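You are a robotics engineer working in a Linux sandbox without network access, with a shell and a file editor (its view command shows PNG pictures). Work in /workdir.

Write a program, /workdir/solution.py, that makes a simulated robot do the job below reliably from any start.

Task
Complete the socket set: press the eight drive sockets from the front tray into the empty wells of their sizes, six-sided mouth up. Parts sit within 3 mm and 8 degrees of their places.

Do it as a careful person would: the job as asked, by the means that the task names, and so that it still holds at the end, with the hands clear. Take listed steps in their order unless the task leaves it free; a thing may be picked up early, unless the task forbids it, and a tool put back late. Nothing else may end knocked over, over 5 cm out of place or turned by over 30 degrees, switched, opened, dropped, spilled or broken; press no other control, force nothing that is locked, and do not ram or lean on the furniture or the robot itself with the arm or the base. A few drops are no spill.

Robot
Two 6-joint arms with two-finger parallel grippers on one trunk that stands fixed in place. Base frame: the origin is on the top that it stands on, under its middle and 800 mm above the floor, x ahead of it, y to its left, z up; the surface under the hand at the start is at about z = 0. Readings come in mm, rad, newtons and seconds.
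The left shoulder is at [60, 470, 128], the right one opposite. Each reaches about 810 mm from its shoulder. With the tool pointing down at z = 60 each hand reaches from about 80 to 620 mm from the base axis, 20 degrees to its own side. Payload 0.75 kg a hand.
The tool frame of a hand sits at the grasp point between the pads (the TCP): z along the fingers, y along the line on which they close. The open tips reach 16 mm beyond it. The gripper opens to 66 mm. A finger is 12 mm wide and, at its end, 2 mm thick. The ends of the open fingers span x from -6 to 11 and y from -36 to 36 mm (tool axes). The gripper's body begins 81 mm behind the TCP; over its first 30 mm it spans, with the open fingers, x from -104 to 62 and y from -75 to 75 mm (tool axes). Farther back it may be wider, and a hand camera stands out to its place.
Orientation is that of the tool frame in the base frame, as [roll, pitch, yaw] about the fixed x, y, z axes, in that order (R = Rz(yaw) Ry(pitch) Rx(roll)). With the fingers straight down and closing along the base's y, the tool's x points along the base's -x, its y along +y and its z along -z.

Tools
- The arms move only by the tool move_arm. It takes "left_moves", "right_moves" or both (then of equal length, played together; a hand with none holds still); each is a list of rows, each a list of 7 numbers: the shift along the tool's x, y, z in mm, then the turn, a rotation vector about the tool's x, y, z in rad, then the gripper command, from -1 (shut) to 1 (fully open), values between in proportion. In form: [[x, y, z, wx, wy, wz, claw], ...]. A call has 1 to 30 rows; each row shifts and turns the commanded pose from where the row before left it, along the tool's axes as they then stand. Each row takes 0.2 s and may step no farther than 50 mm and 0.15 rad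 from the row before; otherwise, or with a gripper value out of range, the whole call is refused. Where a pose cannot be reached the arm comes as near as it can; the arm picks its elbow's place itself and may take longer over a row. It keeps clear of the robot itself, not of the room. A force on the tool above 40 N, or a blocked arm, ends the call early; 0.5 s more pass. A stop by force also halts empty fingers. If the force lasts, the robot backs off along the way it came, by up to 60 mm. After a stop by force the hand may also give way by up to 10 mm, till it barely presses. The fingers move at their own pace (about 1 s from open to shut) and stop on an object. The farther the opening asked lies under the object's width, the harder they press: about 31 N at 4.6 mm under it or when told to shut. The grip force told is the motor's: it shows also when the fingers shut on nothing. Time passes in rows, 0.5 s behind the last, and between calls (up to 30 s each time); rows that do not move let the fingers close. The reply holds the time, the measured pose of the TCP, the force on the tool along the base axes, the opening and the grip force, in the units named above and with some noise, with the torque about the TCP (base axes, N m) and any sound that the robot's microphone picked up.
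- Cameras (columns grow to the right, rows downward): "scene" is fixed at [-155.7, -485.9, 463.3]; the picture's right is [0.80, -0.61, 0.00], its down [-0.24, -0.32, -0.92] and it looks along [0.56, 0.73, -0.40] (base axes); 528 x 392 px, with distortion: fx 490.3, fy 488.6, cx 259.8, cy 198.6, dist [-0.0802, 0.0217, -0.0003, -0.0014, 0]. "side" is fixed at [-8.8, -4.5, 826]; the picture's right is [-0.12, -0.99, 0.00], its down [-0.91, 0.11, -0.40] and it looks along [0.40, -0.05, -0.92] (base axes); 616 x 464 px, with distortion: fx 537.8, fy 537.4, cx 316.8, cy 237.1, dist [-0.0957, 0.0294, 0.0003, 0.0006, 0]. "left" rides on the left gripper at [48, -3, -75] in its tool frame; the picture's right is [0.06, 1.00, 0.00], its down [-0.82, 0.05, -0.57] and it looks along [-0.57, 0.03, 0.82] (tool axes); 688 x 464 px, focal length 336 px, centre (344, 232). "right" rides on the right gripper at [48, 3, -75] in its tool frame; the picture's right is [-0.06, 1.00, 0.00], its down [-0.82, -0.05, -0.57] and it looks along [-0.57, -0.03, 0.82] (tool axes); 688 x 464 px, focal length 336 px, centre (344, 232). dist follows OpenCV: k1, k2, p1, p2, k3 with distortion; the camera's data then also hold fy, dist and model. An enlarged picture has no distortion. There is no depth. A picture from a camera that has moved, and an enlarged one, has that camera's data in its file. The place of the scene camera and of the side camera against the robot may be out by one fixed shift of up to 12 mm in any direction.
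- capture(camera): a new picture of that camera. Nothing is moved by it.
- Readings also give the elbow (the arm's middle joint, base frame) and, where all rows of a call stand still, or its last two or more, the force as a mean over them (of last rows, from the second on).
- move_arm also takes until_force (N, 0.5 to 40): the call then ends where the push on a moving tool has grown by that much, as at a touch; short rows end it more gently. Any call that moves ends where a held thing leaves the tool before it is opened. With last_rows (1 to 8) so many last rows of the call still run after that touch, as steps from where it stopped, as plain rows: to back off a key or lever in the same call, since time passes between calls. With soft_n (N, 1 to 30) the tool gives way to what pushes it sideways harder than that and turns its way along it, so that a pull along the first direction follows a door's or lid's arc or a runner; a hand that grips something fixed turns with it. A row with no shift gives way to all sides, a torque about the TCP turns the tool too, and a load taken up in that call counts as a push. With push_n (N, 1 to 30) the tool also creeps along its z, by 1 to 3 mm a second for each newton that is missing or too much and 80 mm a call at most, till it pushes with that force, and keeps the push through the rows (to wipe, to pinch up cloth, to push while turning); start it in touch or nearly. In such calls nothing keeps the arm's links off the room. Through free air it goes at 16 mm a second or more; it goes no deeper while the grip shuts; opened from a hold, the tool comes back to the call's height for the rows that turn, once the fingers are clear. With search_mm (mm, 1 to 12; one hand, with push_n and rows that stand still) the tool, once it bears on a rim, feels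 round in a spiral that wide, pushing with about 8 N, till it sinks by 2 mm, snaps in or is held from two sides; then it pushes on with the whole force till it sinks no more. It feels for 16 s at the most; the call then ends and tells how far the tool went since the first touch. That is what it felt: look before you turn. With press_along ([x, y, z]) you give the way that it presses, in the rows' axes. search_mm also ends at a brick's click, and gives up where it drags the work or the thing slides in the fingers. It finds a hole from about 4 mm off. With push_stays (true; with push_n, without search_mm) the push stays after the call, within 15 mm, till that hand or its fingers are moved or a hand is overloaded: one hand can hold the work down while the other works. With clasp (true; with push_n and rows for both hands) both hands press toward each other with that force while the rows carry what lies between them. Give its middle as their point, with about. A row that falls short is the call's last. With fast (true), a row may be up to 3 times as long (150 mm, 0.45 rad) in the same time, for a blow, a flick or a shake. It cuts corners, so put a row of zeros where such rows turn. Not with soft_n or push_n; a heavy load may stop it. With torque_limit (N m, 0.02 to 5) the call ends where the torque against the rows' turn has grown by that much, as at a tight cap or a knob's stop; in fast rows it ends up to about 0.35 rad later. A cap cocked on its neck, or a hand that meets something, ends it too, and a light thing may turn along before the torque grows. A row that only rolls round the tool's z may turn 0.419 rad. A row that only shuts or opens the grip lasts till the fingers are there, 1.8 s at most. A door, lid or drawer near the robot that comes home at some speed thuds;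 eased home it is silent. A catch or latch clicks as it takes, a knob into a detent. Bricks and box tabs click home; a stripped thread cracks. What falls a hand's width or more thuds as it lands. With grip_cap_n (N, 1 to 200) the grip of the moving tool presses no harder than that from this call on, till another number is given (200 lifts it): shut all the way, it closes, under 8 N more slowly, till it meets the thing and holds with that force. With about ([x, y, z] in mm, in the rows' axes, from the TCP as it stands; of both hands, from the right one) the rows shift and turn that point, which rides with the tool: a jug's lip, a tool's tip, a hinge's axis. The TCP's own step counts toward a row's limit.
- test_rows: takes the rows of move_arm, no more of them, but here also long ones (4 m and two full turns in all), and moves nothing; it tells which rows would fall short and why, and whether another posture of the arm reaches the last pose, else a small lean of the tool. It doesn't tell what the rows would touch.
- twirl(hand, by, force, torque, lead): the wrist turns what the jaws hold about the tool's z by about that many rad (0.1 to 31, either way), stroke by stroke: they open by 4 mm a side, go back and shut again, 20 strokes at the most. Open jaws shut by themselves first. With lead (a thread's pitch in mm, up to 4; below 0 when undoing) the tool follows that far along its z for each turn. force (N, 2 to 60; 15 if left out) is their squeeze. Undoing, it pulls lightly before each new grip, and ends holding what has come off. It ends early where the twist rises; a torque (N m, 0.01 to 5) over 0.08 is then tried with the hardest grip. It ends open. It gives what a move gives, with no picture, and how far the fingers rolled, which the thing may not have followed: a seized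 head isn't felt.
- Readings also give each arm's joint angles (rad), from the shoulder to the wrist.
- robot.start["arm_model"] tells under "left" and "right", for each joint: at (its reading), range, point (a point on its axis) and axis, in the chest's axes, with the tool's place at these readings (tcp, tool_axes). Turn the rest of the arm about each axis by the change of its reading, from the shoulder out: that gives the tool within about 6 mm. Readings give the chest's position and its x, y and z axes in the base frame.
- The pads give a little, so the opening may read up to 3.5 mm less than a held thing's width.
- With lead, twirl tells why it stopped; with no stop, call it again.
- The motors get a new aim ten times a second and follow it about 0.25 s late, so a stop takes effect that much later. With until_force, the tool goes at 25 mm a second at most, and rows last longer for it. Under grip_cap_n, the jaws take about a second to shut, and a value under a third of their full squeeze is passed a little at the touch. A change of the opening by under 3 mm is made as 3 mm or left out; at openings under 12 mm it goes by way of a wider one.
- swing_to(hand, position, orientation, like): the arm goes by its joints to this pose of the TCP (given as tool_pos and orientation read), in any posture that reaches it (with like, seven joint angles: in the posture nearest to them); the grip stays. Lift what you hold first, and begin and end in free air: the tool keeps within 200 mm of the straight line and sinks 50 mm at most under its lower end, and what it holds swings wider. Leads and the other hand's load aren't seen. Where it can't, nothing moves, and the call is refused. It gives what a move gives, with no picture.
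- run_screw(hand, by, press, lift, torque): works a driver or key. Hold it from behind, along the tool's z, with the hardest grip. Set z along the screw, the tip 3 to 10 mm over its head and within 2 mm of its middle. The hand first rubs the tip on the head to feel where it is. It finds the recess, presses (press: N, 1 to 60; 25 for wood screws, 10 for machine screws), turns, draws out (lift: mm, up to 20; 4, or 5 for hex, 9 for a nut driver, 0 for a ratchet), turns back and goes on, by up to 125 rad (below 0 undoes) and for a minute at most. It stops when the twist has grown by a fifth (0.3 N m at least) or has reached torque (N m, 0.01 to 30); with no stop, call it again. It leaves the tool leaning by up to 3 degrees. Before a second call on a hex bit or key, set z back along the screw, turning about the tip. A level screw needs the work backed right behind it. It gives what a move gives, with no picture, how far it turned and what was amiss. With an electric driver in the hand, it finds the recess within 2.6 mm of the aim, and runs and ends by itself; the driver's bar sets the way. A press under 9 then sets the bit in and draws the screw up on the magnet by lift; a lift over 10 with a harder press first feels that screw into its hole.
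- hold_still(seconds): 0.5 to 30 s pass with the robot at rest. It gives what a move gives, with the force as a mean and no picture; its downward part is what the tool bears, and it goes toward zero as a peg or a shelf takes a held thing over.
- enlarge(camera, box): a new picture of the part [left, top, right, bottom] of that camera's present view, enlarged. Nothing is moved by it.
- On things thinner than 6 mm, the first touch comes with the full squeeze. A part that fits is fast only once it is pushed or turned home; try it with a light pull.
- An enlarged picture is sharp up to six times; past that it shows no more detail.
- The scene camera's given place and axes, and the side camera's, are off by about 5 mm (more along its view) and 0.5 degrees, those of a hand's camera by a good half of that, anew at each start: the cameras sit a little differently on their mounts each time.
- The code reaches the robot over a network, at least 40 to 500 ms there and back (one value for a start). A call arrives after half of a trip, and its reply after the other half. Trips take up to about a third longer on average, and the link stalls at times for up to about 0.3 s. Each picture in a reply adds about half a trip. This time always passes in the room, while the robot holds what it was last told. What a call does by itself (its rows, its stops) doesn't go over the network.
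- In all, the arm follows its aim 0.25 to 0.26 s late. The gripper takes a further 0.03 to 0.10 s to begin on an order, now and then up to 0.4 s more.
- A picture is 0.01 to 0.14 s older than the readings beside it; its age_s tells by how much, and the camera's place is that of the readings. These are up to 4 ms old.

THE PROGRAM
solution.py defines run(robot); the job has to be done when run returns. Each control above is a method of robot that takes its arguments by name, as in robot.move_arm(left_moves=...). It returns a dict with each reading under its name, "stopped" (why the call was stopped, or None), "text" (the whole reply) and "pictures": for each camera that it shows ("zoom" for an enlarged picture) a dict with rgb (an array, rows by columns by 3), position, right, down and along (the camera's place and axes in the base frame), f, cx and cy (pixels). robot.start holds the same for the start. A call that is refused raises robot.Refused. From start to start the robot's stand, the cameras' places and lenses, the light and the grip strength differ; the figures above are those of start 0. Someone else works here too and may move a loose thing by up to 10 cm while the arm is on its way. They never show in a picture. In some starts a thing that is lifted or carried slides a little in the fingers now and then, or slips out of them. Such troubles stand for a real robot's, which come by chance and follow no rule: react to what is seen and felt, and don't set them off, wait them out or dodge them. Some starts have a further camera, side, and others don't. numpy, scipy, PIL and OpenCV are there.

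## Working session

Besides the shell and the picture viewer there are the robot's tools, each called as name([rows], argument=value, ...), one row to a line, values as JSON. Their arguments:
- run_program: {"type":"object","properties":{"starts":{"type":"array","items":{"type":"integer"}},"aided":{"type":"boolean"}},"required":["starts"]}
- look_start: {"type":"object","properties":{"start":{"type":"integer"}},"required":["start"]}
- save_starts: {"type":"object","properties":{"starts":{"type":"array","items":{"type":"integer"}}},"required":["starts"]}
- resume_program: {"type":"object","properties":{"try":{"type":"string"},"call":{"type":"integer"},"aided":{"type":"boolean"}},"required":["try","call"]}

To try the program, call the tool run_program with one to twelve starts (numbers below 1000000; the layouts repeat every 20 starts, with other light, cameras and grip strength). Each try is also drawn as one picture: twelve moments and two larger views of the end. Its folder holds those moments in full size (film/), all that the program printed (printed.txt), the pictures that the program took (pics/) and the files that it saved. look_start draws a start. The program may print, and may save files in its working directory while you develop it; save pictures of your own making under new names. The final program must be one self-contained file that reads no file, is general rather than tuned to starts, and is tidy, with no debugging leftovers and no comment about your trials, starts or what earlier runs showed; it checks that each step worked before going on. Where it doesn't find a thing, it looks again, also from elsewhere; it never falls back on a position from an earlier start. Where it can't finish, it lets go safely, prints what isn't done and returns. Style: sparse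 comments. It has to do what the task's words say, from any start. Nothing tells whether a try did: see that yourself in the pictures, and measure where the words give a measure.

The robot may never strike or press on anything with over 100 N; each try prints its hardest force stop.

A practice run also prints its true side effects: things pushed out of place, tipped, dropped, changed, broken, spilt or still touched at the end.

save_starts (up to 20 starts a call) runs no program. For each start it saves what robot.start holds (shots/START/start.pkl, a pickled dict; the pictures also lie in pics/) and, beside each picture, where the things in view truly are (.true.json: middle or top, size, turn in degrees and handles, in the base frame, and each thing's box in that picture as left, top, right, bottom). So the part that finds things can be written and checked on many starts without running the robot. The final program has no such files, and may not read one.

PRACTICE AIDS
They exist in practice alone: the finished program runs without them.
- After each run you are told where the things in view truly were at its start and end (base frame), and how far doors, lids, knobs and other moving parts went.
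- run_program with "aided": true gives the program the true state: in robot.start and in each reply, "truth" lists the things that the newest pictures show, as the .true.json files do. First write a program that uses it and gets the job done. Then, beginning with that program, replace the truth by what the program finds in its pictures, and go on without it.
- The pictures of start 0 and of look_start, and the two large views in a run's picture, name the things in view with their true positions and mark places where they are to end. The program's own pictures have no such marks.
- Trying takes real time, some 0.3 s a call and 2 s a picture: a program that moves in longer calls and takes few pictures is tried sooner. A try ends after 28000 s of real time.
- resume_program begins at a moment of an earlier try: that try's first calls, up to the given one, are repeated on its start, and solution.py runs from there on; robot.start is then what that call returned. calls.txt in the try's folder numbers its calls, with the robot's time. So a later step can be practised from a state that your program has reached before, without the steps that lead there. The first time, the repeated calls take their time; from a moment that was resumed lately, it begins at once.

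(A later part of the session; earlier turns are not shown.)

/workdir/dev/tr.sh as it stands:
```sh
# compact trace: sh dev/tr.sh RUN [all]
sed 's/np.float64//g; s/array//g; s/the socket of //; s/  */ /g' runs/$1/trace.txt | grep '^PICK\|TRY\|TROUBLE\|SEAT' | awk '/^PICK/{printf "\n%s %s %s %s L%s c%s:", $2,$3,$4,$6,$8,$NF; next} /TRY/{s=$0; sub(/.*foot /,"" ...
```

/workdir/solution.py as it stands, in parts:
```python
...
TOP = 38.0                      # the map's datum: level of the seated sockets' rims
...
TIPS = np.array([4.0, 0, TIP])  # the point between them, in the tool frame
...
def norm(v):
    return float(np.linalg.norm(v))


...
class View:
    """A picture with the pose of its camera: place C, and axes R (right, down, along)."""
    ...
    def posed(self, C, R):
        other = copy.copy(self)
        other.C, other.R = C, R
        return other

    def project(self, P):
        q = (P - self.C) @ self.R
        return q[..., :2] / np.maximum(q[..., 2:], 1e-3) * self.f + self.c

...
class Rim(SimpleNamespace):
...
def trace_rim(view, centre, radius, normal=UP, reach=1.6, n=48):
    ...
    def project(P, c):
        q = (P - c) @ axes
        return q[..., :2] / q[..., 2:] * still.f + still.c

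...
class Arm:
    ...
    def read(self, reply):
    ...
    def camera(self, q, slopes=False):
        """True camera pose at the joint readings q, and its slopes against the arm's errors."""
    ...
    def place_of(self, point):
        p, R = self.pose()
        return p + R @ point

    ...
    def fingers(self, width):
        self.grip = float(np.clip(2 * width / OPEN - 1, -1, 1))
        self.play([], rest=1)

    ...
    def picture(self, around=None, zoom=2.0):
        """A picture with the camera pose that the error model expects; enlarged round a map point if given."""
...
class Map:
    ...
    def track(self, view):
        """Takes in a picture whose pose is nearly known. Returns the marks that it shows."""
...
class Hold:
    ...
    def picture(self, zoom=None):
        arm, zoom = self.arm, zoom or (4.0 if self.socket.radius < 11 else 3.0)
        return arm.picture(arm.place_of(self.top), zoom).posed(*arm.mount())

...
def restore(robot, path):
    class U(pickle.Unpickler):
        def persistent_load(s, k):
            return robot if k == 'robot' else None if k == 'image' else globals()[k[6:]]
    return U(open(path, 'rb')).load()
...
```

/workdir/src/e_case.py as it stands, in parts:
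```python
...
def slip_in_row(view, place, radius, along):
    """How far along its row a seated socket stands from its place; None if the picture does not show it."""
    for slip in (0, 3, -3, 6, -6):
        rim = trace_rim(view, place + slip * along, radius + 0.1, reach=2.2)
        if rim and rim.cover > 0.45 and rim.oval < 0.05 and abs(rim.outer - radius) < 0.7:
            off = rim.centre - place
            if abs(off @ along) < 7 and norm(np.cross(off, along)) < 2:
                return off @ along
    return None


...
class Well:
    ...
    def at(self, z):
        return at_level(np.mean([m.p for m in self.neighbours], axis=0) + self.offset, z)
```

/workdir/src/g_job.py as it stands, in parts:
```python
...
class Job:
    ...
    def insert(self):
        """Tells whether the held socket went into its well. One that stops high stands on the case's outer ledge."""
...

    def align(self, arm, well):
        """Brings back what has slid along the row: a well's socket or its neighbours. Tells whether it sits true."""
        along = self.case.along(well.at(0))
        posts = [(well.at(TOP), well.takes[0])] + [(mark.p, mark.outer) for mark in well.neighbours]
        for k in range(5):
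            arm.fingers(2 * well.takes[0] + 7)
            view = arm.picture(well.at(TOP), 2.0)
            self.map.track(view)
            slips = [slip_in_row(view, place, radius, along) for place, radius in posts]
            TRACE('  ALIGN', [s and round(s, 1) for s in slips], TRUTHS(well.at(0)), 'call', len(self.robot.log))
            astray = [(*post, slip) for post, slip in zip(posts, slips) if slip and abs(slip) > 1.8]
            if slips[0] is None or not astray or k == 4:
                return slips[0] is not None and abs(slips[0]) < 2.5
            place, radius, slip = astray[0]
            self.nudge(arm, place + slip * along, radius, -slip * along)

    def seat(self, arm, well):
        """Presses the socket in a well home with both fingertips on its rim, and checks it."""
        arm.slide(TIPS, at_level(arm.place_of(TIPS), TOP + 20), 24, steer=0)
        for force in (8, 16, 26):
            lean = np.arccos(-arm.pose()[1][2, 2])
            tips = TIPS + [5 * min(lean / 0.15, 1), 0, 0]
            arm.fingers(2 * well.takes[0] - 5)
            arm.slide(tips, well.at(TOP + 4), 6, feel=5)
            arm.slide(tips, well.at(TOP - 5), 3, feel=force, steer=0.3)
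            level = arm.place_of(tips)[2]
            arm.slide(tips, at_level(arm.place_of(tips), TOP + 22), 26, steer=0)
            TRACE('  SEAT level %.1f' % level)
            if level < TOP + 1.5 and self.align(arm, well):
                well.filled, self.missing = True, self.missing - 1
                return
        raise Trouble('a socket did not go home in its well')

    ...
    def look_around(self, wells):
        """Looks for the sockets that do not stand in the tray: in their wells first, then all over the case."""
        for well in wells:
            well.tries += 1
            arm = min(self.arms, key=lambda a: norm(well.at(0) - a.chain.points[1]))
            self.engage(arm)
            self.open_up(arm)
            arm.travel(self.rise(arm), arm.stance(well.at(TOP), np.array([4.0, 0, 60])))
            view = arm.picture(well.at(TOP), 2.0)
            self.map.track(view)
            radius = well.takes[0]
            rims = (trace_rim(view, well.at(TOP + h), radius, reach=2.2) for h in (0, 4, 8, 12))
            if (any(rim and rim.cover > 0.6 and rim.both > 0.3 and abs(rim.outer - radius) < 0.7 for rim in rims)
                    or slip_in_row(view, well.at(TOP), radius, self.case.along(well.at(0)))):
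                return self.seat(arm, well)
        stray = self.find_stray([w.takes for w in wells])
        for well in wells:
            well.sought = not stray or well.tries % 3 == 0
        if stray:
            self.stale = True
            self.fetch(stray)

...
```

resume_program(try="052_start56", call=247, aided=true)

```text
start 56: the program ran to its end; ended at 564 s after 177 calls; force stops 0; side effects: none; picture: runs/058_start56/film.png
truly, at the start (base frame, mm): three-eighths drive socket middle [261.0, 108.0, 23.0], turned -90.0 degrees; three-eighths drive socket middle [260.0, -64.0, 23.0], turned -90.0 degrees; three-eighths drive socket middle [260.0, 22.0, 23.0], turned 83.0 degrees; three-eighths drive socket middle [279.0, 151.0, 21.0], turned 83.0 degrees; three-eighths drive socket middle [260.0, -150.0, 21.0], turned 78.0 degrees; three-eighths drive socket middle [278.0, -21.0, 21.0], turned 87.0 degrees; quarter drive socket middle [279.0, 65.0, 20.0], turned 80.0 degrees; quarter drive socket middle [270.0, -116.0, 20.0], turned -9.0 degrees; small ratchet release button middle [352.0, 163.0, 36.0], slid to -0.0 (shut 0.0, open 2.0); small ratchet reversing lever middle [351.0, 144.0, 36.0], turned to -24.0 degrees (shut -24.0, open 24.0); small ratchet middle [352.0, 102.0, 30.0], turned -90.0 degrees; quarter drive socket middle [329.0, 220.0, 26.0], turned -42.0 degrees; quarter drive socket middle [310.0, 220.0, 26.0], turned 89.0 degrees; quarter drive socket middle [351.0, 218.0, 26.0], turned 150.0 degrees; large ratchet release button middle [421.0, 166.0, 36.0], slid to -0.0 (shut 0.0, open 2.0); large ratchet reversing lever middle [419.0, 142.0, 36.0], turned to -24.0 degrees (shut -24.0, open 24.0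)
truly, at the end (base frame, mm): three-eighths drive socket middle [458.0, 29.0, 23.0], turned -120.0 degrees; three-eighths drive socket middle [260.0, 22.0, 23.0], turned 83.0 degrees; three-eighths drive socket middle [279.0, 151.0, 21.0], turned 83.0 degrees; three-eighths drive socket middle [260.0, -150.0, 21.0], turned 78.0 degrees; three-eighths drive socket middle [278.0, -21.0, 21.0], turned 87.0 degrees; quarter drive socket middle [279.0, 65.0, 20.0], turned 80.0 degrees; quarter drive socket middle [228.0, 220.0, 26.0], turned 63.0 degrees; quarter drive socket middle [214.0, 220.0, 26.0], turned 98.0 degrees; quarter drive socket middle [242.0, 220.0, 26.0], turned 31.0 degrees; quarter drive socket middle [261.0, 219.0, 26.0], turned -103.0 degrees; quarter drive socket middle [276.0, 220.0, 26.0], turned 99.0 degrees; quarter drive socket middle [292.0, 220.0, 26.0], turned 81.0 degrees; flange nut middle [260.0, 282.0, 23.0], turned -90.0 degrees; wide stud washer middle [260.0, 282.0, 19.0], turned -90.0 degrees; quarter drive socket middle [310.0, 220.0, 26.0], turned 89.0 degrees; quarter drive socket middle [329.0, 220.0, 26.0], turned -42.0 degrees
truly, parts that move: small ratchet release button slides from 0 (shut) to 2 (open) mm: -0 at the start, -0 to -0 on the way, -0 at the end; small ratchet reversing lever turns from -24 (shut) to 24 (open) degrees: -24 at the start, -24 to -24 on the way, -24 at the end; large ratchet release button slides from 0 (shut) to 2 (open) mm: -0 at the start, -0 to -0 on the way, -0 at the end; large ratchet reversing lever turns from -24 (shut) to 24 (open) degrees: -24 at the start, -24 to -24 on the way, -24 at the end
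```

```bash
cd /workdir; d=$(ls -d runs/058*); awk '/SEAT/{p=1} p' $d/trace.txt | grep -v "^      z\|      left" | sed 's/np.float64//g; s/array//g; s/  */ /g' | cut -c1-150
```

```text
 SEAT level 37.8
 ALIGN [(-0.2), (-0.1), (-0.0)] [(214, 220, 26, 0), (228, 220, 26, 0), (242, 220, 26, 0), (257, 220, 26, 0)] call 46
DISPLACE [218.91 224.14 38. ] 5
 dipped [-0.15 0.53 0.24] [-2.7 5.4 9.8] shift [ 5. 0.01 -0. ] call 57
 eased [ 1.58 -3.19 0.1 ] [-0.4 1.2 6.8]
 ALIGN [(2.2), (0.6), (0.0)] [(214, 220, 26, 0), (230, 220, 26, 0), (243, 220, 26, 0), (260, 219, 26, 0)] call 65
 dipped [-0.41 1.07 0.29] [-2.3 3.2 5.6] shift [-2.23 -0. 0. ] call 74
 eased [-0.52 -0.85 -0.04] [0. 2.2 4.4]
 ALIGN [(-0.2), (-0.1), (-0.0)] [(214, 220, 26, 0), (228, 219, 26, 0), (243, 221, 26, 0), (260, 219, 26, 0)] call 82
RESULT True
DISPLACE [218.91 224.14 38. ] 7
 dipped [-1.02 0.93 0.02] [-3.1 3.7 8.2] shift [ 7. 0.01 -0. ] call 92
 eased [ 0.85 -0.94 1.61] [-5.5 6.3 13.5]
 ALIGN [(0.2), (1.6), (-0.0)] [(214, 220, 26, 0), (228, 220, 26, 0), (244, 220, 26, 0), (261, 219, 26, 0)] call 103
RESULT True
DISPLACE [232.95 224.17 38.01] 5
 dipped [-0.61 -0.17 0.03] [-2.7 4.1 8.3] shift [ 5. 0.01 -0. ] call 113
 eased [ 0.76 -1.4 0.1 ] [-5.2 3.8 6. ]
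 ALIGN [(0.3), (5.7), (0.0)] [(214, 220, 26, 0), (228, 220, 26, 0), (248, 219, 26, 0), (261, 219, 26, 0)] call 123
 dipped [-0.38 1.71 0.32] [-4.8 6.1 7.2] shift [-5.68 -0.01 0. ] call 132
 eased [ 0.44 -1.58 0.23] [-1.7 3.8 5.9]
 ALIGN [(0.4), (2.7), (0.1)] [(214, 220, 26, 0), (228, 220, 26, 0), (245, 219, 26, 0), (261, 219, 26, 0)] call 143
 dipped [-0.75 0.61 0.01] [-0.2 1.2 7.5] shift [-2.67 -0. 0. ] call 152
 eased [-0.91 0.42 0.02] [0.6 0.2 4. ]
 ALIGN [(0.3), (-0.4), (0.1)] [(214, 220, 26, 0), (228, 220, 26, 0), (242, 220, 26, 0), (261, 219, 26, 0)] call 160
RESULT True
DISPLACE [218.91 224.14 38. ] -4
 dipped [-0.76 1.21 0.28] [-2.6 2.8 6.1] shift [-4. -0. 0.] call 169
 eased [ 0.4 -0.26 -0.05] [-1.7 2. 4.6]
 ALIGN [(-0.5), (-0.5), (-0.0)] [(214, 220, 26, 0), (228, 220, 26, 0), (242, 220, 26, 0), (261, 219, 26, 0)] call 177
RESULT True
```

```bash
cd /workdir; grep -h "SEAT" runs/034*/trace.txt runs/046*/trace.txt runs/050*/trace.txt | sed -n 's/.*oval \([0-9.]*\) cover \([0-9.]*\).*/\1 \2/p' | awk '{if($1>o)o=$1; if(c==""||$2<c)c=$2} END{print "max oval",o,"min cover",c,NR}'
python - <<'E'
p='src/g_job.py'
s=open(p).read()
old=s[s.index("    def align(self, arm, well):"):s.index("        for k in range(5):\n            arm.fingers(2 * well.takes[0] + 7)")]
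new='''    def align(self, arm, well):
        """Brings back what has slid along the row: a well's socket or those beside it. Tells whether it sits true."""
        along, home = self.case.along(well.at(0)), well.at(TOP)
        beside = [(place, radius) for place, radius in self.posts() if norm(place - home) < 36]
        posts = [(home, well.takes[0])] + sorted(beside, key=lambda post: norm(post[0] - home))
'''
s=s.replace(old,new)
s=s.replace("view = arm.picture(well.at(TOP), 2.0)\n            self.map.track(view)\n            slips","view = arm.picture(home, 2.0)\n            self.map.track(view)\n            slips")
s=s.replace("if level < TOP + 1.5 and self.align(arm, well):","if TOP - 3 < level < TOP + 1.5 and self.align(arm, well):")
old=s[s.index("            radius = well.takes[0]\n            rims ="):s.index("        stray = self.find_stray")]
new='''            radius = well.takes[0]
            rims = (trace_rim(view, well.at(TOP + h), radius, reach=2.2) for h in (0, 4, 8, 12))
            if (any(rim and rim.cover > 0.6 and rim.both > 0.3 and abs(rim.outer - radius) < 0.7 for rim in rims)
                    or slip_in_row(view, well.at(TOP), radius, self.case.along(well.at(0))) is not None):
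                return self.seat(arm, well)
'''
s=s.replace(old,new)
open(p,'w').write(s)
p='src/e_case.py'
s=open(p).read()
s=s.replace("if rim and rim.cover > 0.45 and rim.oval < 0.05 and abs(rim.outer - radius) < 0.7:","if rim and rim.cover > 0.45 and rim.oval < 0.05 and rim.bright > 80 and abs(rim.outer - radius) < 0.7:")
open(p,'w').write(s)
E
sed -n '/def nudge/,/def free_spot/p' src/g_job.py; sh dev/mk.sh dev/full.py; python -c "import solution"
cat > dev/w5.py <<'E'
import sys; sys.path.insert(0,'.')
from solution import *
import glob
# brightness of the seated rim in the old seat-check pictures
low=[]
for run in sorted(glob.glob('runs/050_*'))+sorted(glob.glob('runs/046_*')):
    start,log=pickle.load(open(run+'/log.pkl','rb'))
    picks=sorted(int(f.split('pick')[-1][:-4]) for f in glob.glob(run+'/pick*.job'))
    b=[]
    for c in picks[1:]:
        if log[c-1][0]!='enlarge': continue
        job=restore(None,run+'/pick%d.job'%c); last=job.map.views[-1]
        v=View(log[c-1][2]['pictures']['zoom'])
        if norm(v.C-last.C)>25: continue
        v=v.posed(last.C,last.R)
        w=min((w for w in job.wells if w.filled),key=lambda w:norm(v.project(w.at(TOP))-[344,232]))
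        rim=trace_rim(v,w.at(TOP),w.takes[0]+0.1,reach=2.2)
        b.append((round(float(rim.bright)) if rim else None, slip_in_row(v,w.at(TOP),w.takes[0],job.case.along(w.at(0))) is not None))
    print(run[5:],[x[0] for x in b],all(x[1] for x in b))
E
python dev/w5.py
```

```text
max oval 0.031 min cover 0.50 241
    def nudge(self, arm, top, radius, shift):
        """Leads a seated socket along its row. The fingertips rest flat on its rim, which keeps it upright."""
        R = attitude(either_way(angle_of(shift), arm.heading(top)))
        if not arm.reaches(top - R @ TIPS, R):
            return
        arm.grip = 2 * (2 * radius - 5) / OPEN - 1
        arm.travel(arm.above(TIPS, top, R, 22))
        self.map.track(arm.picture())
        arm.slide(TIPS, top + 3 * UP, 5, feel=5)
        arm.slide(TIPS, top - 5 * UP, 1.5, feel=2)
        TRACE('   dipped', arm.place_of(TIPS) - top, arm.force, 'shift', shift, 'call', len(self.robot.log))
        arm.lead(TIPS, shift)
        arm.slide(TIPS, at_level(arm.place_of(TIPS), TOP + 22), 26, steer=0)

    def align(self, arm, well):
        """Brings back what has slid along the row: a well's socket or those beside it. Tells whether it sits true."""
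        along, home = self.case.along(well.at(0)), well.at(TOP)
        beside = [(place, radius) for place, radius in self.posts() if norm(place - home) < 36]
        posts = [(home, well.takes[0])] + sorted(beside, key=lambda post: norm(post[0] - home))
        for k in range(5):
            arm.fingers(2 * well.takes[0] + 7)
            view = arm.picture(home, 2.0)
            self.map.track(view)
            slips = [slip_in_row(view, place, radius, along) for place, radius in posts]
            TRACE('  ALIGN', [s and round(s, 1) for s in slips], TRUTHS(well.at(0)), 'call', len(self.robot.log))
            astray = [(*post, slip) for post, slip in zip(posts, slips) if slip and abs(slip) > 1.8]
            if slips[0] is None or not astray or k == 4:
                return slips[0] is not None and abs(slips[0]) < 2.5
            place, radius, slip = astray[0]
            self.nudge(arm, place + slip * along, radius, -slip * along)

    def seat(self, arm, well):
        """Presses the socket in a well home with both fingertips on its rim, and checks it."""
        arm.slide(TIPS, at_level(arm.place_of(TIPS), TOP + 20), 24, steer=0)
        for force in (8, 16, 26):
            lean = np.arccos(-arm.pose()[1][2, 2])
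            tips = TIPS + [5 * min(lean / 0.15, 1), 0, 0]
            arm.fingers(2 * well.takes[0] - 5)
            arm.slide(tips, well.at(TOP + 4), 6, feel=5)
            arm.slide(tips, well.at(TOP - 5), 3, feel=force, steer=0.3)
            level = arm.place_of(tips)[2]
            arm.slide(tips, at_level(arm.place_of(tips), TOP + 22), 26, steer=0)
            TRACE('  SEAT level %.1f' % level)
            if TOP - 3 < level < TOP + 1.5 and self.align(arm, well):
                well.filled, self.missing = True, self.missing - 1
                return
        raise Trouble('a socket did not go home in its well')

    def free_spot(self):
050_start52 [162, 189, 192, 184, 254, 235, 254] False
050_start53 [187, 254, 187, 214, 174, 146, 253] False
050_start60 [247, 248, 165, 137, 153, 124, 232] True
050_start61 [252, 157, 252, 178, 239, 193, 246] True
050_start63 [254, 193, 255, 146, 168, 215, 151] False
050_start64 [253, 162, None, 204, 211, None, 185] False
050_start66 [252, 195, 252, 167, 181, 253, 184] True
050_start67 [244, 188, 132, 158, 247, 185, 163] False
050_start69 [255, 162, 178, 135, 149, 177, 129] False
050_start70 [148, 245, None, 211, 227, 230, 198] False
050_start80 [None, 250, 214, 235, 173, 255, 223] False
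050_start81 [163, 236, 183, 148, 194, 223, 173] FalseTraceback (most recent call last):
  File "/workdir/dev/w5.py", line 7, in <module>
    start,log=pickle.load(open(run+'/log.pkl','rb'))
                          ~~~~^^^^^^^^^^^^^^^^^^^^^
FileNotFoundError: [Errno 2] No such file or directory: 'runs/046_start27/log.pkl'
```

```bash
cd /workdir; cat > dev/w5.py <<'E'
import sys; sys.path.insert(0,'.')
from solution import *
import glob
n=0;bad=0
for run in sorted(glob.glob('runs/050_*')):
    start,log=pickle.load(open(run+'/log.pkl','rb'))
    picks=sorted(int(f.split('pick')[-1][:-4]) for f in glob.glob(run+'/pick*.job'))
    for c in picks[1:]:
        if log[c-1][0]!='enlarge': continue
        job=restore(None,run+'/pick%d.job'%c); last=job.map.views[-1]
        v=View(log[c-1][2]['pictures']['zoom'])
        arm=[a for a in job.arms if not a.parked][0]
        same=np.allclose(last.q,arm.q)
        v=v.posed(last.C,last.R) if same else v.posed(*arm.camera(arm.q))
        w=min((w for w in job.wells if w.filled),key=lambda w:norm((w.at(TOP)-arm.place_of(TIPS))[:2]))
        rim=trace_rim(v,w.at(TOP),w.takes[0]+0.1,reach=2.2)
        n+=1
        if slip_in_row(v,w.at(TOP),w.takes[0],job.case.along(w.at(0))) is None:
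            bad+=1; print(run[5:],c,same,w.takes,rim and (rim.centre-w.at(TOP),round(rim.outer,2),rim.cover,rim.oval,rim.bright))
        elif not same: print(run[5:],c,'untracked view, ok')
print(n,bad)
E
python dev/w5.py
```

```text
050_start52 327 untracked view, ok
050_start53 203 untracked view, ok
050_start53 394 untracked view, ok
050_start60 341 untracked view, ok
050_start61 350 untracked view, ok
050_start63 226 untracked view, ok
050_start64 272 untracked view, ok
050_start64 367 untracked view, ok
050_start64 417 untracked view, ok
050_start67 233 untracked view, ok
050_start67 355 untracked view, ok
050_start69 390 untracked view, ok
050_start70 275 untracked view, ok
050_start70 339 untracked view, ok
050_start70 394 untracked view, ok
050_start80 178 untracked view, ok
050_start81 282 untracked view, ok
050_start81 343 untracked view, ok
84 0
```

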